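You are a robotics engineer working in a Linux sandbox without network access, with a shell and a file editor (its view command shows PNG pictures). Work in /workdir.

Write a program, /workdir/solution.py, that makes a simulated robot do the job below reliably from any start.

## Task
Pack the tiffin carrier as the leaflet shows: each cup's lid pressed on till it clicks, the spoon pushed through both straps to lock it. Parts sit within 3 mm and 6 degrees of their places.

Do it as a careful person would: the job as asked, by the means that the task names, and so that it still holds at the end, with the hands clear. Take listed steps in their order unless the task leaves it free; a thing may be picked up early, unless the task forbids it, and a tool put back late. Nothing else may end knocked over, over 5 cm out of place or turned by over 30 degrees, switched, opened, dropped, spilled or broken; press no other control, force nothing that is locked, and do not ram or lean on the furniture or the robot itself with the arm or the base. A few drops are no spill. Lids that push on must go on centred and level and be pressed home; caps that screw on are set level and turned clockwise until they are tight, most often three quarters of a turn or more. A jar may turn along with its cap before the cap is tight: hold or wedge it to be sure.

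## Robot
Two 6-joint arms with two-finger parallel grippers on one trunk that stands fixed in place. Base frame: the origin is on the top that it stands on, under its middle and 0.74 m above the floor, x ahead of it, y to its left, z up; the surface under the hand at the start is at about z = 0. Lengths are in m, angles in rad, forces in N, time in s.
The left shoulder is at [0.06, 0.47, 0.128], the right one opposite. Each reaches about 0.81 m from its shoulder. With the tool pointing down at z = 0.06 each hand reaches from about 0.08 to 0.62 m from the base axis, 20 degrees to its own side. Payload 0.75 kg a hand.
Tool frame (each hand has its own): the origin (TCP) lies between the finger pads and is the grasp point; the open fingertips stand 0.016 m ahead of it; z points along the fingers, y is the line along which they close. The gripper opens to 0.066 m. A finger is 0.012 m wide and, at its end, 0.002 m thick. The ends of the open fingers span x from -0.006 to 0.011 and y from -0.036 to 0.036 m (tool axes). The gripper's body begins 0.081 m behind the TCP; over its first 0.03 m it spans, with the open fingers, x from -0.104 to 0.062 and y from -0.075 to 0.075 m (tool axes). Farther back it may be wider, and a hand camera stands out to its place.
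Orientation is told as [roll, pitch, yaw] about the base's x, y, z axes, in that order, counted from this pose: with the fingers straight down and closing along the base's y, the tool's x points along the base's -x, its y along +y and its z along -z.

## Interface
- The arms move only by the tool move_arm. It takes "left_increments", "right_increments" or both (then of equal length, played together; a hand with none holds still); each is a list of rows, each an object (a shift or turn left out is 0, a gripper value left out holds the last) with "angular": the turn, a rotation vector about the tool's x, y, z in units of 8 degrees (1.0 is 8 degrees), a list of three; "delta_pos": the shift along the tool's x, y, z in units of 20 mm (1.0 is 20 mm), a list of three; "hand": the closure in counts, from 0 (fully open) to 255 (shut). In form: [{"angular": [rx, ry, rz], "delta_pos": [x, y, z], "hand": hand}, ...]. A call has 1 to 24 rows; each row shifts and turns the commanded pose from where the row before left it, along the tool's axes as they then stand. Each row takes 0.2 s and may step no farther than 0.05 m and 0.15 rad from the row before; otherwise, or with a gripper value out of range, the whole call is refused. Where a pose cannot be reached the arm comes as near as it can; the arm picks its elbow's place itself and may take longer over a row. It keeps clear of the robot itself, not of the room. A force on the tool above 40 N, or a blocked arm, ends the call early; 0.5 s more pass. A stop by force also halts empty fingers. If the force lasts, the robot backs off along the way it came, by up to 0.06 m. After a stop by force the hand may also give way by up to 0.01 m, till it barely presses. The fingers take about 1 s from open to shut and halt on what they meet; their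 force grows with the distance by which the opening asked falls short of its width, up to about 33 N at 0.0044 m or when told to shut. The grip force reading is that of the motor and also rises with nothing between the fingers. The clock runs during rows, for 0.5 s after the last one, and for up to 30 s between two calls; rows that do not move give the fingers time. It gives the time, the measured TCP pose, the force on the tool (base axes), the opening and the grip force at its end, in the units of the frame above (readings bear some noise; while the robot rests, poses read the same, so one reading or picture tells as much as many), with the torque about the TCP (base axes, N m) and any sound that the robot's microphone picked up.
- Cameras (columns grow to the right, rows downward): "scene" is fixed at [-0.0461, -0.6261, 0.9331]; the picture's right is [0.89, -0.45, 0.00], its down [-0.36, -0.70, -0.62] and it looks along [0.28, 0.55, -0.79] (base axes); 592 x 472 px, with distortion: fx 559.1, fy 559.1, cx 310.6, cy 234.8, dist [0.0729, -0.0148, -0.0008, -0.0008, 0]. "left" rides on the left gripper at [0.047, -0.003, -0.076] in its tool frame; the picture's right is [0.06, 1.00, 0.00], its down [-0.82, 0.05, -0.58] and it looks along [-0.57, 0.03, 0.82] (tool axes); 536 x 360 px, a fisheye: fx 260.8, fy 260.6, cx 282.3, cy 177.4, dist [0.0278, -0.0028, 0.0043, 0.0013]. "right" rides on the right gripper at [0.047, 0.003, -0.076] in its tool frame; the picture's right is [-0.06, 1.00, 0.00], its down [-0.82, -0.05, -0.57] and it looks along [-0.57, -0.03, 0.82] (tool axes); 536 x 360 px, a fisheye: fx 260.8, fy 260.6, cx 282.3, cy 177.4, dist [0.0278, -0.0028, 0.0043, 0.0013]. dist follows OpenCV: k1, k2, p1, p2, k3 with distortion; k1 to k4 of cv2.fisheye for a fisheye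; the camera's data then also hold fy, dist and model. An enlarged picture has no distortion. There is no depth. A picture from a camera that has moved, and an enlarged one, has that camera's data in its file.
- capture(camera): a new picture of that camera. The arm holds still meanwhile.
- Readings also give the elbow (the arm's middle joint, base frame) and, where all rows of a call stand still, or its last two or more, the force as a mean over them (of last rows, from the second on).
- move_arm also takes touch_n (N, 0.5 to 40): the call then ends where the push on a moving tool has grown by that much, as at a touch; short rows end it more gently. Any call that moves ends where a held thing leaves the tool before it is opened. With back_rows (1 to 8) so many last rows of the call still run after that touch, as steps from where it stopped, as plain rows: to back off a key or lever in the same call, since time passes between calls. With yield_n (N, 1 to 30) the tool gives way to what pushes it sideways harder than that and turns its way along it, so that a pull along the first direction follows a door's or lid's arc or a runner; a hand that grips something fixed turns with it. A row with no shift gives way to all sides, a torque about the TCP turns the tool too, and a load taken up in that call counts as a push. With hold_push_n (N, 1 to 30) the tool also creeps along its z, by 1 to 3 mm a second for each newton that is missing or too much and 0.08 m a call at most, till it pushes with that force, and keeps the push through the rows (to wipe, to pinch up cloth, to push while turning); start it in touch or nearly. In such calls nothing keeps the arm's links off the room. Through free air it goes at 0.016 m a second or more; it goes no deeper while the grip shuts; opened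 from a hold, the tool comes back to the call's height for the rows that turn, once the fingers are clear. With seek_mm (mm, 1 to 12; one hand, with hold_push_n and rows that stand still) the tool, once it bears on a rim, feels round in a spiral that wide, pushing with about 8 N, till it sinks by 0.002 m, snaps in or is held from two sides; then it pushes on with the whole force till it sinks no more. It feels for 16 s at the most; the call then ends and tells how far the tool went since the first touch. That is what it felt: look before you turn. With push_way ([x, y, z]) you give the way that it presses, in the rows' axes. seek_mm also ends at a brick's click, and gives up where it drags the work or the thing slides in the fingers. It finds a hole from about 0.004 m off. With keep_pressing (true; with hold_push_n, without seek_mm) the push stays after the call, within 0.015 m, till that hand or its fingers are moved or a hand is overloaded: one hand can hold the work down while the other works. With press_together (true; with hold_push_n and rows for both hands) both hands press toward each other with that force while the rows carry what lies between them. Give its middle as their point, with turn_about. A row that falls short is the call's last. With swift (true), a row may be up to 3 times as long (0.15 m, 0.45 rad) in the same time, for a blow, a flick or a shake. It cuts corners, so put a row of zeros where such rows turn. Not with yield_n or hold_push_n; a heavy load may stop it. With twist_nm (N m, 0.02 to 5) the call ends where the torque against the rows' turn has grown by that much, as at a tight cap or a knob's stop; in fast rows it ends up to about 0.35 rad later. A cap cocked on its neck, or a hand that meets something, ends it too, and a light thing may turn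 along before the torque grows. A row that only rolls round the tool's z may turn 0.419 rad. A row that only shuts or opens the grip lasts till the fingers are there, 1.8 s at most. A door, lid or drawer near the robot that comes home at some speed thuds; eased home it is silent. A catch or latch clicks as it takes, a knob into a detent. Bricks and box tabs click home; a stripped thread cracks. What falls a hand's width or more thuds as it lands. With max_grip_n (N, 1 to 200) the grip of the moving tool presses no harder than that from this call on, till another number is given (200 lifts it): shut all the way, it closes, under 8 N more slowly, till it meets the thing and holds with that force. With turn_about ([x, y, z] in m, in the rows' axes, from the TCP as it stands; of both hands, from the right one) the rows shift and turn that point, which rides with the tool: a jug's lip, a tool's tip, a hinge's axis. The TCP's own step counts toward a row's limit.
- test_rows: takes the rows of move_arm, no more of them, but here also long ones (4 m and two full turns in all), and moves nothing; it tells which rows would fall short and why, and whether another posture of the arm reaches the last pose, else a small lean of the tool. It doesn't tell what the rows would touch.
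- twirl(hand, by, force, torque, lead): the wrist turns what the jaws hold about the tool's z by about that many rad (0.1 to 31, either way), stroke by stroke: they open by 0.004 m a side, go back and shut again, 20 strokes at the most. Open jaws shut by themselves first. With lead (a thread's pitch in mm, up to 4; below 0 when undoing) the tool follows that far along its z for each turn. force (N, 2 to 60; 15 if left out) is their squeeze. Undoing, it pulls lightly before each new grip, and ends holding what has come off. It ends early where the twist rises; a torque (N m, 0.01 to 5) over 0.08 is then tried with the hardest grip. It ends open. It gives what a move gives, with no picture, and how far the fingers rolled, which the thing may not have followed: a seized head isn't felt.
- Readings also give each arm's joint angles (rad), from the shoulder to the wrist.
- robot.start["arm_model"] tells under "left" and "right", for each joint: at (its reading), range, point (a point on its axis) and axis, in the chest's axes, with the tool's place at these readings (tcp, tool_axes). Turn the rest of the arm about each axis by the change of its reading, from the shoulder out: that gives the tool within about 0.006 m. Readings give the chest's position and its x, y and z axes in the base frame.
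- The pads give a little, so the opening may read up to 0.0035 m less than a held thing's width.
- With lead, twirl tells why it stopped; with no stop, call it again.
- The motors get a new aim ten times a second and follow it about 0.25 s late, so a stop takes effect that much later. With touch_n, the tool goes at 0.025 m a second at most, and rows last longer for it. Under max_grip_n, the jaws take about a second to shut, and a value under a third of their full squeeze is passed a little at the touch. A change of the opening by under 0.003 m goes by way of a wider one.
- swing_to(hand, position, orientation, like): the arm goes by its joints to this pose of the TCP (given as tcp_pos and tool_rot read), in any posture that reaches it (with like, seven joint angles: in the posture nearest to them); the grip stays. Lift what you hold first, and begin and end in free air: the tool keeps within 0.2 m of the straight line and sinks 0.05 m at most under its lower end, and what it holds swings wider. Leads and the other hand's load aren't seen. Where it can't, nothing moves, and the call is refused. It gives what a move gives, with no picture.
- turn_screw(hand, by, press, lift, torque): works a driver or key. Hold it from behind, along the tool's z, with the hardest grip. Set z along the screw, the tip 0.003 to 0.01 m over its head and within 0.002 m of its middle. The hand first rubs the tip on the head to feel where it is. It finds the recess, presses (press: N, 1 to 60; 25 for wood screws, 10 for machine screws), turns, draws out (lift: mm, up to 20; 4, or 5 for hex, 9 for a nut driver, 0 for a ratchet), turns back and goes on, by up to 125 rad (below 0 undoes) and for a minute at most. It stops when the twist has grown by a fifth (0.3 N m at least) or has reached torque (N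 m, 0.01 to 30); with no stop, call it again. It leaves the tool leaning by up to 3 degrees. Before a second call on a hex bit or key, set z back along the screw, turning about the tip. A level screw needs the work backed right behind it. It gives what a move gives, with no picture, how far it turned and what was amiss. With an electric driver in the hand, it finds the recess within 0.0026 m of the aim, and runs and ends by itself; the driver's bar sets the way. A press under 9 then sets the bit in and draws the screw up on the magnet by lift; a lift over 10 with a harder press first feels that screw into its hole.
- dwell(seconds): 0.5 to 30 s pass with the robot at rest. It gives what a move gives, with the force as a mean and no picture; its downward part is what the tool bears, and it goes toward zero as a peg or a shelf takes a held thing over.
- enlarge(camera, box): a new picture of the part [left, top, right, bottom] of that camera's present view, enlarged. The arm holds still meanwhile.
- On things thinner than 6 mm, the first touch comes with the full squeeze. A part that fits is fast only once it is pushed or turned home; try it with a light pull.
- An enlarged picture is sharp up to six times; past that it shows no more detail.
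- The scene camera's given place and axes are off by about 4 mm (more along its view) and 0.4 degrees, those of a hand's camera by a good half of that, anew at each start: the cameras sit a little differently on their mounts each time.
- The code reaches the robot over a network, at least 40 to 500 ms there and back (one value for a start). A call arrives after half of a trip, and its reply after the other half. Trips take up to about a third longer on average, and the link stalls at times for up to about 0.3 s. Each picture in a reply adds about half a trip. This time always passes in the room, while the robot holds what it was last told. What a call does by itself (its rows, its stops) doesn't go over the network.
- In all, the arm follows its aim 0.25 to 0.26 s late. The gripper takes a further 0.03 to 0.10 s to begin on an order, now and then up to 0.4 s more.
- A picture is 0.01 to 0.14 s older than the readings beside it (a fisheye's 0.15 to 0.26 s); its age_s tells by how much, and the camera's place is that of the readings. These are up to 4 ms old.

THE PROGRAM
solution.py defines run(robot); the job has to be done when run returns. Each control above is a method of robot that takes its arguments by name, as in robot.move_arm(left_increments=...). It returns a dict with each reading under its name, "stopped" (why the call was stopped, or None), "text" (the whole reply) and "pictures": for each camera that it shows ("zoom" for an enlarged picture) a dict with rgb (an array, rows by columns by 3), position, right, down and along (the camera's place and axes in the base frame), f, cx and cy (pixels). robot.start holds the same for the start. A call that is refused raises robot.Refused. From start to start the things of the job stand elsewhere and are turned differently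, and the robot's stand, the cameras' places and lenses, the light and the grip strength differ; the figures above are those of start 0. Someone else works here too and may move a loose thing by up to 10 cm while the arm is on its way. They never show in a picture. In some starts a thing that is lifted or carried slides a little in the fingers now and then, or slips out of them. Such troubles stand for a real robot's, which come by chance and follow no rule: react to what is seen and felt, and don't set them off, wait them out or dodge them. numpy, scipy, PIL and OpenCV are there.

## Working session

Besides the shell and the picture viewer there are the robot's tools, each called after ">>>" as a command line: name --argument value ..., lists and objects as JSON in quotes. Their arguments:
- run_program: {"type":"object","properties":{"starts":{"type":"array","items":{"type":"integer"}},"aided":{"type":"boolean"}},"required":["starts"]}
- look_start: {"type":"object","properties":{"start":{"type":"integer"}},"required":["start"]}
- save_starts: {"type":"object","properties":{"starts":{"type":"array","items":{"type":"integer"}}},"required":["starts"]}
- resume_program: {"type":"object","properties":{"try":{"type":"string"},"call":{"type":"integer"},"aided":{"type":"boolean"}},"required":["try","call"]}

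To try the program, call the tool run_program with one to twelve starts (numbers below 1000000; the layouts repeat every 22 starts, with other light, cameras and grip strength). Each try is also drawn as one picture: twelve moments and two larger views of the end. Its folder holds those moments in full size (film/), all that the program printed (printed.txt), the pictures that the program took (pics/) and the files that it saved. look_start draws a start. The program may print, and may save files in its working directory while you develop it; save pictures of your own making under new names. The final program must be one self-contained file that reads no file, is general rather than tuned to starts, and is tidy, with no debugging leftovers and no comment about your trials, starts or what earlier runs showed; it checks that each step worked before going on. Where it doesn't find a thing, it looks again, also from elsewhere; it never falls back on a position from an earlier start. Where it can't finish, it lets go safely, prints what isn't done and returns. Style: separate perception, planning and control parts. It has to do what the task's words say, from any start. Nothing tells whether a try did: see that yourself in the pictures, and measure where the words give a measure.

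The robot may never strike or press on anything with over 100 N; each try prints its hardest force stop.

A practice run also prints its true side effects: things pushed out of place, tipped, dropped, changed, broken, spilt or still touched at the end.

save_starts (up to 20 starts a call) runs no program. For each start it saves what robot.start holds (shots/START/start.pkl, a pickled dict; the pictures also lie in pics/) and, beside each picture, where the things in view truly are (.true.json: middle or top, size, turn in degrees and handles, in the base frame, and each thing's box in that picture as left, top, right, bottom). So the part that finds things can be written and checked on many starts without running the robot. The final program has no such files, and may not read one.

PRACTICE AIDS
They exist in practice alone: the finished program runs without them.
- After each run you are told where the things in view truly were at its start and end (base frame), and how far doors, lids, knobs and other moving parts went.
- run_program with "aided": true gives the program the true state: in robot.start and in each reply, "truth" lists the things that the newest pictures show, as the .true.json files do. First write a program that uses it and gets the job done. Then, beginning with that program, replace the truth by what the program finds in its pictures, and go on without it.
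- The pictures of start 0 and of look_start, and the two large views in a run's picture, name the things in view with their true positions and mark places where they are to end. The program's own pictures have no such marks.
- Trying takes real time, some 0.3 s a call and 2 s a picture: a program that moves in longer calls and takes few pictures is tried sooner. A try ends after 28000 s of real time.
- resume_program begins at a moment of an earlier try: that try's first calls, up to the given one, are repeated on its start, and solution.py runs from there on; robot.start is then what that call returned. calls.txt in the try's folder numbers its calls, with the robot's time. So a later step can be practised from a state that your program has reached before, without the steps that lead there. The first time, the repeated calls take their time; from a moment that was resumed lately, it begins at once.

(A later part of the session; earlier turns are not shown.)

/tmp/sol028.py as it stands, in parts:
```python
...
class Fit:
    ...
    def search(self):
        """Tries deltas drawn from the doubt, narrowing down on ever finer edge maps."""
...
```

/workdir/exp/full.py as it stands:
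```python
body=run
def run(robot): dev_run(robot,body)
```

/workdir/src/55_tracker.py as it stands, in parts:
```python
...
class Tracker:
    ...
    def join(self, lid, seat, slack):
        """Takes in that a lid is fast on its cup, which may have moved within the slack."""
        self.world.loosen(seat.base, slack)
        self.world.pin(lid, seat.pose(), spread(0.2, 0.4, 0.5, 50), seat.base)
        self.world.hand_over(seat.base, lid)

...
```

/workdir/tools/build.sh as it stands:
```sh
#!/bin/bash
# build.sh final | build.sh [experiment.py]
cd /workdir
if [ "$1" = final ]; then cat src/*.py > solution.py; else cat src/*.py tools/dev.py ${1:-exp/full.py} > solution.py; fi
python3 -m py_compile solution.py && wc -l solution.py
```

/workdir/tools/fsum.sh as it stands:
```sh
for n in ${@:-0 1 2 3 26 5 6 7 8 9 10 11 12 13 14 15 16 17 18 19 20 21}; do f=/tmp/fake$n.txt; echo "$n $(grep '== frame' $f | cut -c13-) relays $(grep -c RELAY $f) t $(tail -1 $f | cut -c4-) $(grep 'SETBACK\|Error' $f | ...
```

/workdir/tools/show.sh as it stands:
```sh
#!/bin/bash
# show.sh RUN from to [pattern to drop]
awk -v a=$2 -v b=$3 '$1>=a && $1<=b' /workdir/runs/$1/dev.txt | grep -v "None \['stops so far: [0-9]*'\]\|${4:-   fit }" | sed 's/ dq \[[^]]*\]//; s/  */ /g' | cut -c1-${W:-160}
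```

```bash
cd /workdir; for s in 173 151 129 124 107; do echo $s; grep "##\|grip 0.0" runs/031_start$s/dev.txt | cut -c1-150; done; W=150 bash tools/show.sh 031_start173 38 70 '   fit \|see pickle\|see chutney\|see lid\|see leaflet\|see rack\|see frame\|see rice\|see empty'
```

```text
173
 24    43 ## spoon at [ 610. -106.] by right cost 26.4/19.0 w 13 lean -0 RELAY [ 220. -240.]
 40    70   grip 0.0 -> 1.5 30.1
 40    70 ##     w 1.5 [0.5, 0.88, 0.94, -0.02, 0.83, -1.61]
 62    98 ##     put [(1, -148.0, [0.224, -0.243, 0.002])] err [-2.5  1.7  1.3] yaw 0.6 tilt 1.2/1
151
 24    39 ## spoon at [ 618. -103.] by right cost 26.7/19.0 w 13 lean -0 RELAY [ 260. -240.]
 40    65   grip 0.0 -> 1.7 19.6
 40    65 ##     w 1.7 [0.5, 0.89, 0.94, -0.02, 0.83, -1.61]
 62    93 ##     put [(1, -146.0, [0.254, -0.25, 0.002])] err [4.1 7.5 1.3] yaw 0.0 tilt 1.1/1
129
 24    37 ## spoon at [ 625. -105.] by right cost 27.4/19.0 w 13 lean 0 RELAY [ 220. -280.]
 40    63   grip 0.0 -> 1.2 27.1
 40    63 ##     w 1.2 [0.5, 0.89, 0.93, -0.02, 0.84, -1.6]
 63    88 ##     put [(1, -145.0, [0.217, -0.293, 0.002])] err [5.2 4.9 1.1] yaw -0.5 tilt 1.0/1
124
 23    36 ## spoon at [577. -53.] by right cost 24.8/19.0 w 13 lean 0 RELAY [ 180. -200.]
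 40    61   grip 0.0 -> 1.3 32.7
 40    61 ##     w 1.3 [0.6, 0.88, 0.95, -0.01, 0.83, -1.55]
 62    86 ##     put [(1, -147.0, [0.175, -0.202, 0.002])] err [4.9 1.  1.3] yaw -0.1 tilt 1.1/1
107
 21    40 ## spoon at [ 618. -110.] by right cost 25.7/19.0 w 13 lean 0 RELAY [ 420. -200.]
 36    69   grip 0.0 -> 1.6 23.2
 36    69 ##     w 1.6 [0.5, 0.88, 0.95, -0.01, 0.82, -1.62]
 59   103 ##     put [(1, -177.0, [0.412, -0.203, 0.002])] err [5.4 0.9 1.4] yaw -0.0 tilt 1.1/1
 38 68 mv r [ 633 -161 24] miss [0.1 0.7 2.2] F [2.8, 1.0, 1.0]
 39 69 mv r [ 633 -161 24] miss [0.1 0.6 2.2] F [2.9, 2.5, 1.3]
 40 70 grip 0.0 -> 1.5 30.1
 40 70 ## w 1.5 [0.5, 0.88, 0.94, -0.02, 0.83, -1.61]
 41 73 mv r [ 632 -161 73] miss [-1.2 -0.5 -1.1] F [4.7, 2.5, -0.3]
 45 81 mv r [ 167 -266 150] miss [-0.6 -0.8 0.3] F [-1.6, -8.1, -4.6]
 47 81 AT spoon True [ 1.6 1.8 133.5] [ 0. 0.2 -0. ] tip [-305.2 -109.2 137.7]
 48 86 mv r [ 168 -265 59] miss [-0.6 -0.1 -1.4] F [0.1, 5.5, -2.7]
 50 86 AT spoon True [ 0.3 0.1 44. ] [-0.2 0. 0.1] tip [-304.4 -107.2 47.7]
 51 89 mv r [ 168 -266 23] miss [-0.2 -0.7 -0.8] F [-0.8, -1.9, -3.7]
 53 89 AT spoon True [0. 1. 7.1] [-0.1 -0. 0.2] tip [-305. -107.5 10.7]
 54 91 mv r [ 169 -265 16] miss [1. 0.2 0.6] F [1.4, -2.0, 1.2]
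 56 91 AT spoon True [-1.1 0.5 0.9] [ 0. -0.2 0.6] tip [-303.6 -107. 4.2]
 57 93 press [-0. -0. -2.] off [ 1.1 0.3 0.3 -2.3 -0.2 6.8] F [-1.1, -4.4, 11.6]
 59 96 grip 28.0 -> 25.7 0.1
 60 98 mv r [ 172 -268 66] miss [0.6 1. 0.7] F [0.9, 2.5, 0.2]
 62 98 see spoon True n 165 113 q r83/r86/s100/s100 sur 2 3 [ 1. -1.8 -1.7] [-0.2 0.4 2.2] err [-2.1 1.9 -0.1] yaw 0.6 tilt 1.6/1
 62 98 AT spoon True [-1.2 1.9 -1.5] [ 0.1 -0.5 2.6] tip [-302.1 -104.5 1.1]
 62 98 ## put [(1, -148.0, [0.224, -0.243, 0.002])] err [-2.5 1.7 1.3] yaw 0.6 tilt 1.2/1
 65 110 mv r [ 60 -881 308] miss [-0. -0.9 -2.1] F [0.1, -12.2, 9.6]
 65 110 cpu 15
```

```bash
cd /workdir; export OMP_NUM_THREADS=1 OPENBLAS_NUM_THREADS=1; bash tools/build.sh; (python3 tools/fake.py 8 19 3 > /tmp/fake.out &  python3 tools/fake.py 11 14 17 > /tmp/fake2.out; wait); bash tools/fsum.sh 8 19 3 11 14 17; grep -h "plan spoon" /tmp/fake19.txt /tmp/fake14.txt
```

```text
2398 solution.py
8  frame [386. 268.] -53 relays 3 t   1090 cpu 46 
19  frame [367. 136.] 63 relays 4 t   1145 cpu 25 
3  frame [352. 290.] 69 relays 1 t    937 cpu 16 
11  frame [429. 279.] 20 relays 3 t   1063 cpu 40 
14  frame [381. 227.] 87 relays 2 t   1033 cpu 21 
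17  frame [389.  77.] -86 relays 8 t   1482 cpu 45 
451  1005 == plan spoon at [ 614. -114.] by right cost 29.2/16.0 w 13 lean -0 RELAY [220.  40.] cpu 3
474  1061 == plan spoon at [220.  40.] by left cost 1.9/0.0 w 13 lean 1 cpu 0
401   897 == plan spoon at [580. -56.] by right cost 29.8/16.0 w 13 lean -0 RELAY [220.  -0.] cpu 2
424   953 == plan spoon at [220.   0.] by left cost 1.7/0.0 w 13 lean 1 cpu 0
```

>>> run_program --starts '[176,177,178,179,180,181,182,183,184,185,186,187]' --aided true

```text
start 176: the program ran to its end; ended at 2112 s after 1328 calls; force stops 0; side effects: none; picture: runs/032_start176/film.png
truly, at the start (base frame, m): tiffin frame middle [0.367, 0.162, 0.102], turned -167.0 degrees; rice tier middle [0.141, 0.313, 0.031], turned -17.0 degrees; empty tier middle [0.326, 0.339, 0.031], turned -1.0 degrees; pickle cup middle [0.153, 0.007, 0.016], turned 91.0 degrees; pickle cup middle [0.082, -0.138, 0.016], turned -6.0 degrees; pickle cup middle [0.146, 0.118, 0.016], turned 99.0 degrees; empty tier middle [0.541, 0.535, 0.031], turned -83.0 degrees; chutney cup middle [0.437, 0.024, 0.016], turned -26.0 degrees; chutney cup middle [0.344, -0.158, 0.016], turned 4.0 degrees; chutney cup middle [0.408, -0.066, 0.016], turned -105.0 degrees; tiffin cover middle [0.317, 0.519, 0.025], turned -70.0 degrees; locking spoon middle [0.5, -0.152, 0.013], turned -90.0 degrees; cup lid middle [0.101, -0.257, 0.01], turned -63.0 degrees; cup lid middle [0.19, -0.112, 0.01], turned 3.0 degrees; cup lid middle [0.6, -0.248, 0.01], turned 70.0 degrees; cup lid middle [0.238, 0.009, 0.01], turned -177.0 degrees
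truly, at the end (base frame, m): tiffin frame middle [0.381, 0.164, 0.102], turned -165.0 degrees; rice tier middle [0.38, 0.164, 0.036], turned -165.0 degrees; empty tier middle [0.381, 0.163, 0.092], turned 15.0 degrees; empty tier middle [0.381, 0.163, 0.148], turned -165.0 degrees; tiffin cover middle [0.38, 0.164, 0.198], turned -165.0 degrees; locking spoon middle [0.353, 0.157, 0.182], turned -165.0 degrees; cooker tank middle [0.37, -0.74, 0.057], turned -90.0 degrees; priming dish middle [0.367, -0.937, 0.015], turned -90.0 degrees; parts board middle [0.33, -1.025, 0.008], turned -90.0 degrees; cooker leg middle [0.22, -0.526, 0.106], turned -101.0 degrees
spoon: it does not go in
spoon: it does not go in
spoon: it does not go in
spoon: it does not go in

start 177: the program ran to its end; ended at 2022 s after 1186 calls; force stops 0; side effects: none; picture: runs/032_start177/film.png
truly, at the start (base frame, m): tiffin frame middle [0.363, 0.063, 0.102], turned -93.0 degrees; rice tier middle [0.089, 0.133, 0.031], turned 179.0 degrees; empty tier middle [0.383, 0.236, 0.031], turned -92.0 degrees; pickle cup middle [0.412, -0.071, 0.016], turned 112.0 degrees; pickle cup middle [0.271, -0.094, 0.016], turned -165.0 degrees; pickle cup middle [0.643, -0.293, 0.016], turned -34.0 degrees; empty tier middle [0.629, 0.401, 0.031], turned 155.0 degrees; chutney cup middle [0.23, 0.117, 0.016], turned 173.0 degrees; chutney cup middle [0.433, -0.172, 0.016], turned -175.0 degrees; chutney cup middle [0.516, 0.01, 0.016], turned 88.0 degrees; tiffin cover middle [0.164, 0.316, 0.025], turned 172.0 degrees; locking spoon middle [0.5, -0.253, 0.013], turned -90.0 degrees; cup lid middle [0.138, -0.23, 0.01], turned 130.0 degrees; cup lid middle [0.125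, 0.011, 0.01], turned -156.0 degrees; cup lid middle [0.239, -0.248, 0.01], turned -88.0 degrees; cup lid middle [0.209, -0.374, 0.01], turned -105.0 degrees
truly, at the end (base frame, m): tiffin frame middle [0.363, 0.043, 0.102], turned -93.0 degrees; rice tier middle [0.364, 0.044, 0.036], turned -93.0 degrees; empty tier middle [0.364, 0.043, 0.092], turned 87.0 degrees; empty tier middle [0.364, 0.043, 0.148], turned 87.0 degrees; tiffin cover middle [0.364, 0.044, 0.198], turned 87.0 degrees; locking spoon middle [0.366, 0.073, 0.182], turned 87.0 degrees; cooker leg middle [0.215, -0.622, 0.106], turned -90.0 degrees; pump plunger middle [0.215, -0.674, 0.046], turned -90.0 degrees; cooker leg middle [0.215, -0.57, 0.106], turned -90.0 degrees; cooker tank middle [0.37, -0.84, 0.057], turned -90.0 degrees
chutney cup: there is no free way for the arm
chutney cup: there is no free way for the arm
chutney cup: there is no free way for the arm
chutney cup: it is not where it was
chutney cup: it is not where it was
spoon: the frame has been moved

start 178: the program ran to its end; ended at 1394 s after 997 calls; force stops 0; side effects: none; picture: runs/032_start178/film.png
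truly, at the start (base frame, m): tiffin frame middle [0.374, 0.15, 0.102], turned -99.0 degrees; rice tier middle [0.186, 0.136, 0.031], turned 177.0 degrees; empty tier middle [0.201, 0.314, 0.031], turned 90.0 degrees; pickle cup middle [0.147, -0.279, 0.016], turned -21.0 degrees; pickle cup middle [0.416, 0.302, 0.016], turned -134.0 degrees; pickle cup middle [0.385, -0.032, 0.016], turned -52.0 degrees; empty tier middle [0.624, 0.493, 0.031], turned 112.0 degrees; chutney cup middle [0.116, -0.029, 0.016], turned -91.0 degrees; chutney cup middle [0.089, -0.129, 0.016], turned -175.0 degrees; chutney cup middle [0.515, 0.157, 0.016], turned -12.0 degrees; tiffin cover middle [0.269, 0.534, 0.025], turned -74.0 degrees; locking spoon middle [0.51, -0.151, 0.013], turned -97.0 degrees; cup lid middle [0.177, -0.139, 0.01], turned -95.0 degrees; cup lid middle [0.256, -0.205, 0.01], turned -94.0 degrees; cup lid middle [0.339, -0.204, 0.01], turned -82.0 degrees; cup lid middle [0.283, 0.014, 0.01], turned -144.0 degrees
truly, at the end (base frame, m): tiffin frame middle [0.374, 0.15, 0.102], turned -99.0 degrees; rice tier middle [0.375, 0.15, 0.036], turned 81.0 degrees; empty tier middle [0.375, 0.15, 0.092], turned -99.0 degrees; empty tier middle [0.375, 0.151, 0.148], turned 81.0 degrees; tiffin cover middle [0.375, 0.15, 0.198], turned -99.0 degrees; locking spoon middle [0.379, 0.178, 0.182], turned 81.0 degrees; priming dish middle [0.367, -0.937, 0.015], turned -90.0 degrees; cooker tank middle [0.37, -0.74, 0.057], turned -90.0 degrees; parts board middle [0.33, -1.025, 0.008], turned -90.0 degrees; cooker leg middle [0.219, -0.525, 0.106], turned -100.0 degrees; outer burner cap middle [0.367, -1.025, 0.023], turned -90.0 degrees
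rice tier: its lugs are elsewhere than they seemed

start 179: the program ran to its end; ended at 1164 s after 862 calls; force stops 0; side effects: none; picture: runs/032_start179/film.png
truly, at the start (base frame, m): tiffin frame middle [0.346, 0.289, 0.102], turned 69.0 degrees; rice tier middle [0.269, 0.53, 0.031], turned -72.0 degrees; empty tier middle [0.465, 0.478, 0.031], turned 8.0 degrees; pickle cup middle [0.178, 0.176, 0.016], turned 20.0 degrees; pickle cup middle [0.268, 0.15, 0.016], turned -91.0 degrees; pickle cup middle [0.491, 0.307, 0.016], turned -55.0 degrees; empty tier middle [0.549, 0.724, 0.031], turned 51.0 degrees; chutney cup middle [0.174, 0.274, 0.016], turned -29.0 degrees; chutney cup middle [0.294, 0.035, 0.016], turned 75.0 degrees; chutney cup middle [0.417, 0.134, 0.016], turned 115.0 degrees; tiffin cover middle [0.28, 0.726, 0.025], turned -156.0 degrees; locking spoon middle [0.541, 0.073, 0.013], turned -95.0 degrees; cup lid middle [0.243, -0.079, 0.01], turned 1.0 degrees; cup lid middle [0.447, 0.044, 0.01], turned 69.0 degrees; cup lid middle [0.465, -0.074, 0.01], turned -99.0 degrees; cup lid middle [0.07, 0.11, 0.01], turned -105.0 degrees
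truly, at the end (base frame, m): tiffin frame middle [0.346, 0.289, 0.102], turned 69.0 degrees; rice tier middle [0.346, 0.29, 0.036], turned 70.0 degrees; empty tier middle [0.346, 0.289, 0.092], turned -111.0 degrees; empty tier middle [0.345, 0.288, 0.148], turned -111.0 degrees; tiffin cover middle [0.346, 0.289, 0.198], turned -111.0 degrees; locking spoon middle [0.355, 0.316, 0.182], turned 70.0 degrees; parts board middle [0.33, -0.875, 0.008], turned -90.0 degrees; outer burner cap middle [0.367, -0.875, 0.023], turned -90.0 degrees; priming dish middle [0.367, -0.787, 0.015], turned -90.0 degrees
pickle cup: it is not where it was

start 180: the simulator could not run this start; take another

start 181: the program ran to its end; ended at 1405 s after 1108 calls; force stops 0; side effects: none; picture: runs/032_start181/film.png
truly, at the start (base frame, m): tiffin frame middle [0.375, 0.106, 0.102], turned -97.0 degrees; rice tier middle [0.167, 0.317, 0.031], turned -114.0 degrees; empty tier middle [0.382, 0.304, 0.031], turned -17.0 degrees; pickle cup middle [0.206, 0.104, 0.016], turned -53.0 degrees; pickle cup middle [0.106, 0.115, 0.016], turned -103.0 degrees; pickle cup middle [0.534, 0.104, 0.016], turned -138.0 degrees; empty tier middle [0.51, 0.534, 0.031], turned -2.0 degrees; chutney cup middle [0.136, -0.109, 0.016], turned 62.0 degrees; chutney cup middle [0.327, -0.078, 0.016], turned -171.0 degrees; chutney cup middle [0.536, -0.026, 0.016], turned -84.0 degrees; tiffin cover middle [0.246, 0.609, 0.025], turned 139.0 degrees; locking spoon middle [0.478, -0.214, 0.013], turned -104.0 degrees; cup lid middle [0.238, -0.147, 0.01], turned 97.0 degrees; cup lid middle [0.242, -0.001, 0.01], turned 79.0 degrees; cup lid middle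 [0.632, -0.122, 0.01], turned -93.0 degrees; cup lid middle [0.325, -0.2, 0.01], turned -98.0 degrees
truly, at the end (base frame, m): tiffin frame middle [0.375, 0.106, 0.102], turned -97.0 degrees; rice tier middle [0.375, 0.105, 0.036], turned 83.0 degrees; empty tier middle [0.375, 0.105, 0.092], turned 83.0 degrees; empty tier middle [0.375, 0.106, 0.148], turned -97.0 degrees; tiffin cover middle [0.376, 0.106, 0.198], turned 83.0 degrees; locking spoon middle [0.379, 0.134, 0.182], turned 83.0 degrees; cooker tank middle [0.37, -0.74, 0.057], turned -90.0 degrees; priming dish middle [0.367, -0.937, 0.015], turned -90.0 degrees; parts board middle [0.33, -1.025, 0.008], turned -90.0 degrees; cooker leg middle [0.221, -0.527, 0.106], turned -101.0 degrees; outer burner cap middle [0.367, -1.025, 0.023], turned -90.0 degrees
rice tier: its lugs are elsewhere than they seemed

start 182: the program ran to its end; ended at 1038 s after 675 calls; force stops 0; side effects: none; picture: runs/032_start182/film.png
truly, at the start (base frame, m): tiffin frame middle [0.186, 0.154, 0.102], turned 79.0 degrees; rice tier middle [0.187, 0.343, 0.031], turned 1.0 degrees; empty tier middle [0.369, 0.312, 0.031], turned 79.0 degrees; pickle cup middle [0.25, 0.02, 0.016], turned -88.0 degrees; pickle cup middle [0.437, 0.167, 0.016], turned 75.0 degrees; pickle cup middle [0.309, -0.143, 0.016], turned -69.0 degrees; empty tier middle [0.471, 0.537, 0.031], turned 171.0 degrees; chutney cup middle [0.221, -0.113, 0.016], turned 54.0 degrees; chutney cup middle [0.5, 0.063, 0.016], turned -49.0 degrees; chutney cup middle [0.454, -0.034, 0.016], turned 91.0 degrees; tiffin cover middle [0.253, 0.604, 0.025], turned 162.0 degrees; locking spoon middle [0.517, -0.154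, 0.013], turned -92.0 degrees; cup lid middle [0.091, -0.138, 0.01], turned 76.0 degrees; cup lid middle [0.717, -0.162, 0.01], turned -72.0 degrees; cup lid middle [0.369, 0.069, 0.01], turned 34.0 degrees; cup lid middle [0.175, -0.213, 0.01], turned -67.0 degrees
truly, at the end (base frame, m): tiffin frame middle [0.185, 0.153, 0.102], turned 80.0 degrees; rice tier middle [0.186, 0.154, 0.036], turned -101.0 degrees; empty tier middle [0.185, 0.154, 0.092], turned 79.0 degrees; empty tier middle [0.186, 0.153, 0.148], turned 79.0 degrees; chutney cup middle [0.154, 0.159, 0.139], turned -47.0 degrees; chutney cup middle [0.505, 0.071, 0.016], turned -48.0 degrees; chutney cup middle [0.496, 0.026, 0.025], turned 144.0 degrees; tiffin cover middle [0.253, 0.604, 0.025], turned 162.0 degrees; locking spoon middle [0.517, -0.154, 0.013], turned -92.0 degrees; cup lid middle [0.717, -0.162, 0.01], turned -72.0 degrees; cup lid middle [0.347, -0.241, 0.01], turned 115.0 degrees; cup lid middle [0.434, -0.165, 0.01], turned 178.0 degrees; parts board middle [0.33, -1.025, 0.008], turned -90.0 degrees; priming dish middle [0.367, -0.937, 0.015], turned -90.0 degrees; cooker tank middle [0.37, -0.74, 0.057], turned -90.0 degrees; cooker leg middle [0.218, -0.526, 0.106], turned -101.0 degrees
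empty tier: its lugs are elsewhere than they seemed
chutney cup: the arm stopped in row 8 (left hand): the held thing left the tool; the commanded pose is now the measured one
chutney cup: it has slipped out of the fingers
Not finished: the chutney cup is nowhere to be seen. Not packed: chutney cup, chutney cup, lid, lid, lid, cover, spoon.

start 183: the program ran to its end; ended at 1584 s after 1105 calls; force stops 0; side effects: none; picture: runs/032_start183/film.png
truly, at the start (base frame, m): tiffin frame middle [0.381, 0.107, 0.102], turned -112.0 degrees; rice tier middle [0.104, 0.302, 0.031], turned 168.0 degrees; empty tier middle [0.369, 0.338, 0.031], turned -72.0 degrees; pickle cup middle [0.199, 0.156, 0.016], turned 38.0 degrees; pickle cup middle [0.166, 0.064, 0.016], turned 95.0 degrees; pickle cup middle [0.542, 0.073, 0.016], turned 135.0 degrees; empty tier middle [0.538, 0.558, 0.031], turned -92.0 degrees; chutney cup middle [0.303, -0.158, 0.016], turned -92.0 degrees; chutney cup middle [0.089, -0.033, 0.016], turned 6.0 degrees; chutney cup middle [0.604, -0.23, 0.016], turned 118.0 degrees; tiffin cover middle [0.269, 0.555, 0.025], turned 155.0 degrees; locking spoon middle [0.521, -0.132, 0.013], turned -94.0 degrees; cup lid middle [0.191, -0.195, 0.01], turned -2.0 degrees; cup lid middle [0.401, -0.201, 0.01], turned -92.0 degrees; cup lid middle [0.444, -0.043, 0.01], turned 177.0 degrees; cup lid middle [0.376, -0.287, 0.01], turned -29.0 degrees
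truly, at the end (base frame, m): tiffin frame middle [0.381, 0.108, 0.102], turned -112.0 degrees; rice tier middle [0.381, 0.109, 0.036], turned 68.0 degrees; empty tier middle [0.381, 0.108, 0.092], turned -112.0 degrees; empty tier middle [0.38, 0.107, 0.148], turned -112.0 degrees; tiffin cover middle [0.38, 0.108, 0.198], turned 68.0 degrees; locking spoon middle [0.39, 0.135, 0.182], turned 68.0 degrees; priming dish middle [0.367, -0.937, 0.015], turned -90.0 degrees; parts board middle [0.33, -1.025, 0.008], turned -90.0 degrees; cooker tank middle [0.37, -0.74, 0.057], turned -90.0 degrees; cooker leg middle [0.219, -0.526, 0.106], turned -93.0 degrees; pump plunger middle [0.215, -0.575, 0.046], turned -90.0 degrees; outer burner cap middle [0.367, -1.025, 0.023], turned -90.0 degrees
pickle cup: the arm stopped in row 9 (left hand): the held thing left the tool; the commanded pose is now the measured one
pickle cup: it has slipped out of the fingers
empty tier: its lugs are elsewhere than they seemed

start 184: the program ran to its end; ended at 1409 s after 1005 calls; force stops 0; side effects: none; picture: runs/032_start184/film.png
truly, at the start (base frame, m): tiffin frame middle [0.383, 0.27, 0.102], turned -53.0 degrees; rice tier middle [0.257, 0.53, 0.031], turned 52.0 degrees; empty tier middle [0.441, 0.478, 0.031], turned -97.0 degrees; pickle cup middle [0.162, 0.343, 0.016], turned -113.0 degrees; pickle cup middle [0.528, 0.171, 0.016], turned -102.0 degrees; pickle cup middle [0.361, 0.086, 0.016], turned -174.0 degrees; empty tier middle [0.545, 0.723, 0.031], turned 79.0 degrees; chutney cup middle [0.009, 0.109, 0.016], turned 2.0 degrees; chutney cup middle [0.11, 0.227, 0.016], turned 6.0 degrees; chutney cup middle [0.56,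 0.269, 0.016], turned -72.0 degrees; tiffin cover middle [0.192, 0.768, 0.025], turned -17.0 degrees; locking spoon middle [0.5, -0.003, 0.013], turned -90.0 degrees; cup lid middle [0.327, -0.05, 0.01], turned -68.0 degrees; cup lid middle [0.414, -0.081, 0.01], turned -20.0 degrees; cup lid middle [0.567, 0.016, 0.01], turned -90.0 degrees; cup lid middle [0.231, -0.092, 0.01], turned 144.0 degrees
truly, at the end (base frame, m): tiffin frame middle [0.391, 0.262, 0.102], turned -53.0 degrees; rice tier middle [0.392, 0.262, 0.036], turned -53.0 degrees; empty tier middle [0.392, 0.262, 0.092], turned 127.0 degrees; empty tier middle [0.392, 0.262, 0.148], turned -53.0 degrees; tiffin cover middle [0.391, 0.262, 0.198], turned -53.0 degrees; locking spoon middle [0.373, 0.285, 0.182], turned 127.0 degrees; parts board middle [0.33, -0.875, 0.008], turned -90.0 degrees; outer burner cap middle [0.367, -0.875, 0.023], turned -90.0 degrees; priming dish middle [0.367, -0.787, 0.015], turned -90.0 degrees

start 185: the simulator could not run this start; take another

start 186: the program ran to its end; ended at 1463 s after 1115 calls; force stops 0; side effects: none; picture: runs/032_start186/film.png
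truly, at the start (base frame, m): tiffin frame middle [0.376, 0.136, 0.102], turned -83.0 degrees; rice tier middle [0.208, 0.318, 0.031], turned -100.0 degrees; empty tier middle [0.428, 0.31, 0.031], turned -84.0 degrees; pickle cup middle [0.249, -0.004, 0.016], turned -2.0 degrees; pickle cup middle [0.144, 0.166, 0.016], turned 75.0 degrees; pickle cup middle [0.4, -0.064, 0.016], turned -131.0 degrees; empty tier middle [0.512, 0.508, 0.031], turned -111.0 degrees; chutney cup middle [0.511, 0.039, 0.016], turned 42.0 degrees; chutney cup middle [0.395, -0.156, 0.016], turned -129.0 degrees; chutney cup middle [0.382, -0.252, 0.016], turned -169.0 degrees; tiffin cover middle [0.281, 0.528, 0.025], turned -52.0 degrees; locking spoon middle [0.514, -0.167, 0.013], turned -92.0 degrees; cup lid middle [0.29, -0.183, 0.01], turned 117.0 degrees; cup lid middle [0.296, -0.272, 0.01], turned 179.0 degrees; cup lid middle [0.637, -0.127, 0.01], turned 47.0 degrees; cup lid middle [0.057, -0.164, 0.01], turned -177.0 degrees
truly, at the end (base frame, m): tiffin frame middle [0.378, 0.141, 0.102], turned -81.0 degrees; rice tier middle [0.379, 0.141, 0.036], turned 99.0 degrees; empty tier middle [0.379, 0.14, 0.092], turned 99.0 degrees; empty tier middle [0.379, 0.139, 0.148], turned -81.0 degrees; tiffin cover middle [0.378, 0.14, 0.198], turned -81.0 degrees; locking spoon middle [0.375, 0.17, 0.182], turned 99.0 degrees; priming dish middle [0.367, -0.937, 0.015], turned -90.0 degrees; cooker tank middle [0.37, -0.74, 0.057], turned -90.0 degrees; parts board middle [0.33, -1.025, 0.008], turned -90.0 degrees; outer burner cap middle [0.367, -1.025, 0.023], turned -90.0 degrees
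rice tier: it does not go in

start 187: the program ran to its end; ended at 1564 s after 1196 calls; force stops 0; side effects: none; picture: runs/032_start187/film.png
truly, at the start (base frame, m): tiffin frame middle [0.429, 0.28, 0.102], turned 20.0 degrees; rice tier middle [0.258, 0.454, 0.031], turned 177.0 degrees; empty tier middle [0.431, 0.513, 0.031], turned -99.0 degrees; pickle cup middle [0.263, 0.308, 0.016], turned -65.0 degrees; pickle cup middle [0.242, 0.159, 0.016], turned -145.0 degrees; pickle cup middle [0.692, 0.025, 0.016], turned -35.0 degrees; empty tier middle [0.508, 0.746, 0.031], turned -145.0 degrees; chutney cup middle [0.248, 0.058, 0.016], turned -91.0 degrees; chutney cup middle [0.181, 0.304, 0.016], turned 95.0 degrees; chutney cup middle [0.103, 0.031, 0.016], turned -153.0 degrees; tiffin cover middle [0.317, 0.72, 0.025], turned 81.0 degrees; locking spoon middle [0.505, 0.0, 0.013], turned -92.0 degrees; cup lid middle [0.237, -0.025, 0.01], turned 180.0 degrees; cup lid middle [0.169, -0.108, 0.01], turned -60.0 degrees; cup lid middle [0.357, 0.101, 0.01], turned 79.0 degrees; cup lid middle [0.365, 0.015, 0.01], turned -9.0 degrees
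truly, at the end (base frame, m): tiffin frame middle [0.481, 0.295, 0.102], turned 24.0 degrees; rice tier middle [0.48, 0.295, 0.036], turned -156.0 degrees; empty tier middle [0.48, 0.295, 0.092], turned -156.0 degrees; empty tier middle [0.48, 0.295, 0.148], turned -156.0 degrees; tiffin cover middle [0.48, 0.295, 0.198], turned 24.0 degrees; locking spoon middle [0.454, 0.285, 0.182], turned -156.0 degrees; parts board middle [0.33, -0.875, 0.008], turned -90.0 degrees; outer burner cap middle [0.367, -0.875, 0.023], turned -90.0 degrees; priming dish middle [0.367, -0.787, 0.015], turned -90.0 degrees
spoon: it cannot be put there as it sits in the hand
spoon: it cannot be put there as it sits in the hand
spoon: it cannot be put there as it sits in the hand
spoon: it does not go in
spoon: it does not go in
spoon: it does not go in
```

```bash
cd /workdir; for s in 176 177 187; do echo $s; grep "== plan spoon\|SETBACK\|== stroke" runs/032_start$s/dev.txt | cut -c1-130; done; awk '$1>=1000 && $1<=1075' runs/032_start176/dev.txt | grep "see spoon\|see frame\| AT \| mv \|grip" | sed 's/ dq \[[^]]*\]//; s/  */ /g' | cut -c1-150 | head -70
```

```text
176
926  1534 == plan spoon at [ 506. -155.] by right cost 5.3/0.0 w 13 lean -1 RELAY [300.  -0.] cpu 4
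963  1603 == plan spoon at [299.  -0.] by left cost 1.7/0.0 w 13 lean 1 cpu 0
1034  1712 ** SETBACK it does not go in
1117  1820 ** SETBACK it does not go in
1181  1905 ** SETBACK it does not go in
1204  1938 == plan spoon at [139.  -1.] by left cost 1.8/0.0 w 13 lean 1 cpu 0
1282  2047 ** SETBACK it does not go in
177
633  1057 ** SETBACK there is no free way for the arm
636  1078 ** SETBACK there is no free way for the arm
639  1099 ** SETBACK there is no free way for the arm
753  1313 ** SETBACK it is not where it was
766  1339 ** SETBACK it is not where it was
1006  1737 == plan spoon at [ 504. -247.] by right cost 5.4/0.0 w 13 lean -1 RELAY [220.  -0.] cpu 3
1044  1813 == plan spoon at [221.   0.] by left cost 1.5/0.0 w 13 lean 1 cpu 0
1100  1901 ** SETBACK the frame has been moved
1158  1977 == plan spoon at [370.  76.] by left cost 2.0/1.0 w 13 lean -16 cpu 0
187
208   257 == stroke [698.9  18.9] [ 600.4 -180. ] yaw 127 cpu 9
208   257 == plan spoon at [513.  -4.] by right cost 18.5/1.0 w 13 lean -15 RELAY [100. 200.] cpu 11
225   310 ** SETBACK it cannot be put there as it sits in the hand
227   312 ** SETBACK it cannot be put there as it sits in the hand
229   313 ** SETBACK it cannot be put there as it sits in the hand
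251   337 == plan spoon at [140. -39.] by left cost 11.5/0.0 w 13 lean 1 RELAY [260. 160.] cpu 9
290   404 == plan spoon at [258. 161.] by left cost 6.4/4.5 w 32 lean -37 RELAY [ 568. -105.] cpu 3
911  1252 == plan spoon at [181.  42.] by left cost 2.0/0.0 w 13 lean 1 cpu 0
982  1334 ** SETBACK it does not go in
1037  1386 ** SETBACK it does not go in
1100  1447 ** SETBACK it does not go in
1124  1477 == plan spoon at [140.  -0.] by left cost 1.7/0.0 w 13 lean 1 cpu 0
1000 1671 mv l [128 100 195] miss [-0.7 -0.2 -0.6] F [-1.3, 1.0, -4.3]
1001 1673 mv l [139 103 196] miss [ 0.4 -0.2 0.1] F [2.3, -10.5, 3.6]
1003 1673 see spoon True n 268 115 q l80/l87/s85/s88 sur 18 1 [-0.2 0.1 -1. ] [-0.7 0.6 0.2] err [ 4.4 -1.6 -1.5] yaw 0.7 tilt 1.6/2
1003 1673 see frame True n 183 976 q l74/l78/s72/s72 sur 1 0 [ 0.1 0. -0. ] [-0. -0. -0.1] err [ 5.6 -2.4 0.2] yaw -0.5 tilt 0.1/0
1003 1673 AT spoon True [152.8 0.2 -2.9] [ 0.5 -0.9 0.3] tip [-62.2 0.5 180.4]
1004 1676 mv l [129 102 200] miss [0.4 1. 0.2] F [-0.6, 4.9, -6.6]
1006 1676 see spoon True n 272 128 q l82/l85/s93/s84 sur 1 1 [ 0.2 -0.2 0. ] [ 0.1 -0. -0.2] err [ 5.3 -2.6 0.2] yaw 0.3 tilt 0.5/2
1006 1676 see frame True n 195 965 q l67/l71/s74/s74 sur 4 0 [ 0. 0.1 -0. ] [-0. -0. 0.1] err [ 5.6 -2.4 0.2] yaw -0.4 tilt 0.1/0
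1006 1676 AT spoon True [162.1 -1.3 2.7] [-0. 0.2 -0.4] tip [-71.4 0.6 188.3]
1007 1679 mv l [128 101 201] miss [-0.4 0.9 0.6] F [-2.3, 6.1, -6.0]
1008 1681 mv l [131 101 201] miss [-7.1 -1.5 0.5] F [-5.0, -1.6, -1.6]
1010 1681 see spoon True n 272 124 q l84/l84/s87/s85 sur 1 7 [-0. 0.4 0.4] [ 0. -0.4 0.3] err [ 5.2 -2.1 -0.2] yaw 0.5 tilt 1.1/2
1010 1681 see frame True n 190 964 q l75/l76/s73/s73 sur 0 0 [ 0. -0. -0.] [-0. 0. 0.] err [ 4.7 -2.4 0.2] yaw -0.4 tilt 0.1/0
1010 1681 AT spoon True [160.4 -0.6 2.3] [ 0. -0.4 -0.1] tip [-69.7 0.4 186.6]
1011 1684 mv l [129 101 199] miss [0.1 0.4 1.1] F [-1.3, 1.8, -3.4]
1013 1684 see spoon True n 273 81 q l80/l81/s93/s95 sur 0 1 [ 0.1 0. -0. ] [ 0. -0.1 0. ] err [ 4.8 -1.6 -0.1] yaw 0.6 tilt 0.6/2
1013 1684 see frame True n 192 944 q l70/l70/s75/s75 sur 0 0 [ 0. 0. -0.] [-0. 0. -0.1] err [ 4.7 -2.4 0.2] yaw -0.4 tilt 0.1/0
1013 1684 AT spoon True [162.9 -0.4 1.4] [0.1 0.1 0.1] tip [-72.2 0.6 186.9]
1014 1687 mv l [128 100 199] miss [-0.5 -0.3 1. ] F [-1.8, 3.7, -3.6]
1015 1689 mv l [131 102 197] miss [-7. -0.9 -0.8] F [-7.9, 5.7, -8.7]
1017 1689 see spoon True n 273 80 q l83/l84/s86/s88 sur 1 10 [-0.1 0.4 0.6] [ 0.1 -0.5 0.3] err [ 5.4 -1.9 -1.2] yaw 0.3 tilt 0.8/2
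1017 1689 see frame True n 181 948 q l72/l75/s73/s73 sur 0 0 [ 0.1 -0. -0. ] [0. 0. 0.] err [ 4.8 -2.4 0.2] yaw -0.4 tilt 0.1/0
1017 1689 AT spoon True [160.3 -0.6 -0.7] [-0.1 -0.2 -0.2] tip [-69.6 0.1 184.1]
1018 1693 mv l [129 100 193] miss [ 0.4 -0.8 -0.9] F [-1.3, -4.0, -1.9]
1020 1693 see spoon True n 277 81 q l86/l86/s86/s90 sur 0 7 [-0.1 0.1 0.2] [ 0.3 -0.1 0.1] err [ 5.1 -1.6 -1.2] yaw 0.6 tilt 0.5/3
1020 1693 see frame True n 183 934 q l70/l72/s74/s75 sur 0 0 [ 0.1 0. -0. ] [ 0. 0. -0.] err [ 4.9 -2.4 0.2] yaw -0.5 tilt 0.2/0
1020 1693 AT spoon True [163. 0.8 -4.7] [-0.4 0.2 0.1] tip [-72.3 -0.6 181. ]
1021 1696 mv l [107 96 195] miss [-0.2 0.3 1.3] F [-1.1, 1.7, -4.0]
1023 1696 see spoon True n 277 82 q l88/l89/s89/s98 sur 0 5 [ 0.2 -0. 0.3] [-0.1 -0.4 -0.1] err [ 4.7 -2.2 -0.5] yaw 0.5 tilt 0.6/2
1023 1696 see frame True n 174 941 q l77/l80/s73/s74 sur 1 0 [ 0. 0.1 -0. ] [-0. 0. 0.] err [ 5. -2.4 0.2] yaw -0.5 tilt 0.2/0
1023 1696 AT spoon True [184.7 -0.8 -2.3] [ 0.3 0.3 -0.1] tip [-94.1 0.7 183.8]
1024 1700 mv l [109 96 195] miss [1.2 0.6 1.3] F [-1.3, 7.2, -6.1]
1025 1702 mv l [130 101 193] miss [ 1. 0.4 -0.5] F [0.6, 6.3, -6.2]
1027 1702 see spoon True n 277 80 q l79/l91/s91/s96 sur 15 2 [ 0.3 0.2 -0.8] [-1. -0.1 0.1] err [ 5.2 -1.9 -0.7] yaw 0.8 tilt 1.2/2
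1027 1702 see frame True n 169 938 q l77/l78/s73/s73 sur 0 0 [ 0. 0. -0.] [0. 0. 0.] err [ 5. -2.3 0.2] yaw -0.5 tilt 0.2/0
1027 1702 AT spoon True [161.6 -0.8 -5.2] [ 0.9 -0.1 0.2] tip [-70.9 1.2 179.9]
1028 1706 mv l [107 95 203] miss [-0.3 -0.3 -0.5] F [-1.7, 5.3, -5.8]
1030 1706 see spoon True n 273 82 q l87/l89/s95/s93 sur 0 1 [-0.1 -0. 0.2] [ 0.4 -0.1 -0. ] err [ 5.9 -2.3 -0.9] yaw 0.5 tilt 0.6/3
1030 1706 see frame True n 197 943 q l74/l77/s73/s74 sur 2 0 [ 0. 0.1 -0. ] [-0. 0. 0.] err [ 5. -2.3 0.2] yaw -0.4 tilt 0.2/0
1030 1706 AT spoon True [184.9 0.2 4.3] [-0.4 0.1 -0.1] tip [-94.2 -0.5 190.1]
1031 1709 mv l [107 95 203] miss [-0.5 -0.6 -0.1] F [-1.1, 1.2, -2.8]
1033 1709 see spoon True n 273 82 q l82/l82/s91/s96 sur 0 2 [ 0.1 -0.1 0.5] [ 0.1 -0.3 -0.1] err [ 5.9 -2. -0.5] yaw 0.3 tilt 0.3/3
1033 1709 see frame True n 199 935 q l69/l71/s74/s72 sur 0 0 [ 0. 0. -0.] [ 0. -0. 0.] err [ 5. -2.3 0.2] yaw -0.4 tilt 0.2/0
1033 1709 AT spoon True [185.1 0.8 4.7] [-0. 0.4 -0.3] tip [-94.3 -1.4 191. ]
1034 1712 mv l [109 94 203] miss [ 1.4 -1. 0.2] F [0.9, -5.0, 2.0]
1035 1713 grip 0.0 -> 12.3 33.4
1036 1716 mv l [110 94 253] miss [ 1.5 0.2 -0.3] F [-0.6, 9.0, -9.5]
1037 1716 see spoon True n 273 q l91/l91 sur 1 [ 0. -0.1 0.1] [ 0.1 -0.1 -0.1] err [ 5.7 -2.5 -0.4] yaw -0.1 tilt 0.6/3
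1039 1719 mv l [109 94 250] miss [ 1.2 -0.8 -0.3] F [0.3, -8.0, 4.0]
1041 1719 see spoon True n 276 140 q l90/l92/s90/s95 sur 0 5 [ 0.4 -0.1 0. ] [-0.1 0. 0. ] err [ 5.3 -2.6 -0.4] yaw -0.1 tilt 0.9/3
1041 1719 see frame True n 293 1059 q l62/l62/s75/s76 sur 0 0 [ 0. -0. -0.] [ 0. -0. 0.] err [ 5.1 -2.3 0.2] yaw -0.4 tilt 0.2/0
1041 1719 AT spoon True [184.2 0.8 50.8] [ 0.2 -0.2 0.3] tip [-92.9 -0.2 235.8]
1042 1723 mv l [108 96 198] miss [ 0.4 1.1 -0.8] F [-0.3, -0.5, -1.4]
1044 1723 see spoon True n 273 82 q l85/l85/s89/s91 sur 0 0 [-0.1 0. -0.1] [0. 0. 0.] err [ 6. -2.5 -0.5] yaw 0.3 tilt 0.7/3
1044 1723 see frame True n 178 934 q l72/l79/s74/s74 sur 2 0 [ 0. 0. -0.] [0. 0. 0.] err [ 5.1 -2.3 0.2] yaw -0.4 tilt 0.2/0
1044 1723 AT spoon True [184.6 -0.8 -0.3] [-0.2 -0. -0.3] tip [-93.9 0.1 185.1]
1045 1727 mv l [130 101 199] miss [0.9 1.1 0.5] F [2.0, 1.0, -1.5]
1047 1727 see spoon True n 273 80 q l88/l92/s94/s95 sur 13 0 [-0.3 0.3 -0.9] [-1. 0.5 0.2] err [ 5.7 -1.8 -1.5] yaw 0.9 tilt 1.8/3
1047 1727 see frame True n 183 949 q l69/l69/s72/s72 sur 0 0 [ 0. 0. -0.] [ 0. -0. -0.] err [ 5.1 -2.3 0.2] yaw -0.4 tilt 0.2/0
1047 1727 AT spoon True [162.1 -1. -0. ] [ 1.1 -0.6 0.3] tip [-71.4 1.6 183.9]
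1048 1730 mv l [128 99 198] miss [-0.3 -1.3 -0.7] F [1.4, -6.2, 1.5]
1049 1732 mv l [129 100 198] miss [-0.1 -0.5 -0.5] F [2.2, -6.3, 1.5]
1050 1734 mv l [132 102 199] miss [-7. -1.1 0.7] F [-5.4, 0.5, -1.7]
1052 1734 see spoon True n 273 82 q l82/l80/s85/s91 sur 0 13 [-0.6 0.2 -0.2] [1.3 0.8 0.3] err [ 4.5 -1.7 -1.4] yaw 0.4 tilt 2.1/4
1052 1734 see frame True n 180 949 q l72/l74/s72/s71 sur 0 0 [ 0. -0. -0.] [-0. 0. -0.] err [ 5.1 -2.2 0.1] yaw -0.5 tilt 0.2/0
1052 1734 AT spoon True [160.5 -0.4 0.1] [-1.2 -1.2 -0.1] tip [-69.8 0.2 182.8]
1053 1737 mv l [130 101 196] miss [ 1.1 -0.3 0.2] F [0.3, -3.5, -1.0]
1055 1737 see spoon True n 274 82 q l80/l81/s89/s84 sur 2 1 [ 0.1 -0.1 0.5] [ 0. -0.4 -0.1] err [ 4.6 -2.2 -0.7] yaw 0.2 tilt 0.4/3
1055 1737 see frame True n 200 939 q l71/l70/s73/s74 sur 0 0 [ 0.1 -0. -0. ] [-0. -0. 0.] err [ 5.2 -2.2 0.1] yaw -0.5 tilt 0.2/0
1055 1737 AT spoon True [161.8 0.8 -1.2] [ 0.2 0.6 -0.3] tip [-71.1 -1.4 185.3]
```

```bash
cd /workdir; cat > exp/r24.py <<'E'
import re,glob,sys,numpy as np
for f in sorted(glob.glob('runs/0%s_*/dev.txt'%sys.argv[1])):
    seq=[];err=''
    for l in open(f):
        m=re.search(r'AT spoon (\w+) \[(.*?)\] \[(.*?)\]  tip \[(.*?)\]',l)
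        if m:
            d=np.array(m[2].split(),float); t=np.array(m[4].split(),float)
            if t[2]>170 and t[2]<200 and abs(t[1])<10 and d[0]<175: seq.append((d[0],t[1],t[2],m[1]))
    if seq:
        ins=[s for s in seq if 80<s[0]<156]
        print(f[5:-8],len(seq),'in z',' '.join('%.1f'%(s[2]-185) for s in ins[:3]),'|',' '.join('%.0f%s'%(s[0],'' if s[3]=='True' else '!') for s in seq)[:150])
E
python3 exp/r24.py '[23][2-8]'
```

```text
023_start102 10 in z -0.1 -0.8 -0.5 | 164 153 136 90 46 30 19 8 0 0
023_start94 10 in z 0.2 0.5 -0.6 | 163 152 135 90 45 30 19 7 -0 -0
023_start96 10 in z 0.7 -0.6 -1.1 | 163 153 135 90 44 31 19 8 -0 -1
024_start110 10 in z -1.0 -1.0 -0.1 | 163 154 135 90 44 30 20 8 1 0
024_start111 12 in z 0.4 0.4 4.1 | 164 153 135 89 135 90 45 30 21 8 -1 -0
024_start115 29 in z -1.2 -1.5 0.6 | 163 153 135 90 45 32 25 31 24 24 24 23 22 23 24 162 159 162 158 162 152 134 88 46 32 20 8 1 0
024_start117 10 in z -0.4 -0.2 -0.7 | 164 153 134 89 45 28 18 7 0 -1
024_start121 159 in z -3.9 -2.8 10.9 | 163 159 162 159 163 159 162 160 162 160 162 158 163 158 163 158 160 160 163 160 162 159 162 160 164 160 160 157 161 160 163 159 163 160 160 160 162 15
024_start124 14 in z -0.8 0.2 2.9 | 163 153 135 152 163 153 134 90 45 30 19 8 -0 -1
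024_start126 10 in z 1.2 -0.6 -1.1 | 162 152 134 90 45 30 19 8 0 0
024_start127 10 in z -1.1 -1.2 -1.4 | 163 153 134 90 44 30 21 7 -0 -0
024_start128 10 in z -0.8 1.7 1.4 | 163 154 135 90 46 31 21 9 1 1
024_start129 12 in z 0.8 1.6 0.8 | 163 158 162 153 137 90 44 30 20 9 1 0
025_start133 18 in z -0.9 -1.7 -1.3 | 162 159 163 153 135 89 45 30 25 29 19 7 -1 -1 -1 6 -1 0
025_start135 14 in z 1.1 0.2 -0.5 | 163 154 135 90 45 30 19 8 1 -0 -0 8 0 0
025_start137 18 in z -1.5 0.1 -5.2 | 163 154 135 90 135 91 135 89 45 30 20 9 1 -1 -0 8 1 1
025_start140 10 in z 0.8 1.6 -0.2 | 162 153 134 91 45 30 21 9 1 1
025_start141 10 in z 0.6 -1.0 1.5 | 164 154 136 90 45 31 20 7 0 -0
025_start143 12 in z 1.3 1.6 -1.0 | 160 152 136 89 43 29 20 29 20 7 0 -1
025_start144 10 in z -0.2 0.6 -0.6 | 162 152 135 90 45 30 20 7 -0 -1
025_start145 14 in z 0.2 -0.2 1.4 | 164 154 135 90 46 30 44 30 25 28 21 8 -0 -1
025_start146 14 in z -1.2 -0.6 -0.7 | 164 153 134 91 134 90 46 90 45 31 20 9 0 0
025_start147 21 in z 0.6 1.2 -2.4 | 163 154 136 90 45 29 20 29 24 24 24 162 151 135 90 44 30 19 9 0 -0
025_start153 10 in z 0.6 0.2 -0.9 | 164 153 135 90 45 30 20 9 1 -1
028_start138 12 in z 1.1 0.0 -1.8 | 162 153 135 90 46 29 19 8 0 7 1 -1
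028_start140 10 in z 0.3 0.2 0.1 | 163 154 135 90 45 30 20 8 1 1
028_start146 36 in z 0.4 -0.4 -0.3 | 164 164 160 163 160 163 160 162 161 152 134 89 44 30 25 28 44 30 46 31 20 30 24 29 24 25 163 153 135 90 44 29 20 8 1 -1
028_start157 14 in z 1.6 1.1 0.9 | 163 160 164 159 163 152 134 88 45 29 20 8 1 -1
028_start160 18 in z -1.4 0.0 -1.7 | 163 158 163 152 134 90 45 30 45 30 45 91 45 30 19 8 1 0
028_start162 12 in z 0.5 -0.6 -1.6 | 164 153 136 90 45 30 25 28 20 9 1 -1
028_start165 10 in z -0.7 -1.0 -0.6 | 164 154 134 90 45 31 20 8 0 -1
028_start166 10 in z -0.1 0.2 -0.5 | 163 153 136 90 45 30 20 8 0 -0
028_start171 10 in z 0.8 2.1 0.9 | 163 153 135 89 44 30 19 7 -0 -1
028_start175 10 in z 0.3 -0.7 -0.8 | 162 153 135 90 44 30 20 8 0 -1
028_start99 12 in z -2.4 -2.0 -1.6 | 163 159 164 152 135 90 45 29 20 8 -0 -0
032_start176 68 in z -4.6 -3.1 -3.6 | 164 160 164 153 162 160 163 160 163 162 162 160 162 160 163 160 162 160 162 159 150 132 88 44 89 135 92 47 32 162 160 163 160 162 159 162 161 162 151 
032_start177 24 in z 0.0 0.0 0.8 | 163 158 163 158 163 158 164 157 161 151 133 88 44 28 20 8 -1 6 0 -0 1 9 1 1
032_start178 10 in z 0.8 -1.9 2.1 | 164 153 136 90 45 31 20 9 1 -1
032_start179 10 in z 0.0 -0.2 -0.1 | 162 153 133 89 45 30 19 8 -1 -1
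032_start181 10 in z -0.2 -0.7 0.8 | 163 153 135 90 45 30 19 8 -1 -1
032_start183 10 in z -2.1 -1.3 -0.6 | 163 154 134 90 45 31 20 8 -1 -0
032_start184 16 in z -0.9 -0.4 -0.9 | 164 160 164 160 164 160 163 153 135 88 45 31 21 8 0 -1
032_start186 10 in z 0.9 0.9 1.0 | 163 153 134 88 45 29 20 8 0 0
032_start187 46 in z -5.0 -4.4 -0.4 | 163 159 164 159 162 159 163 159 162 152 162 163 159 163 159 162 160 163 160 163 161 162 159 163 160 163 160 162 160 162 161 151 164 153 135 90 45 30 2
```

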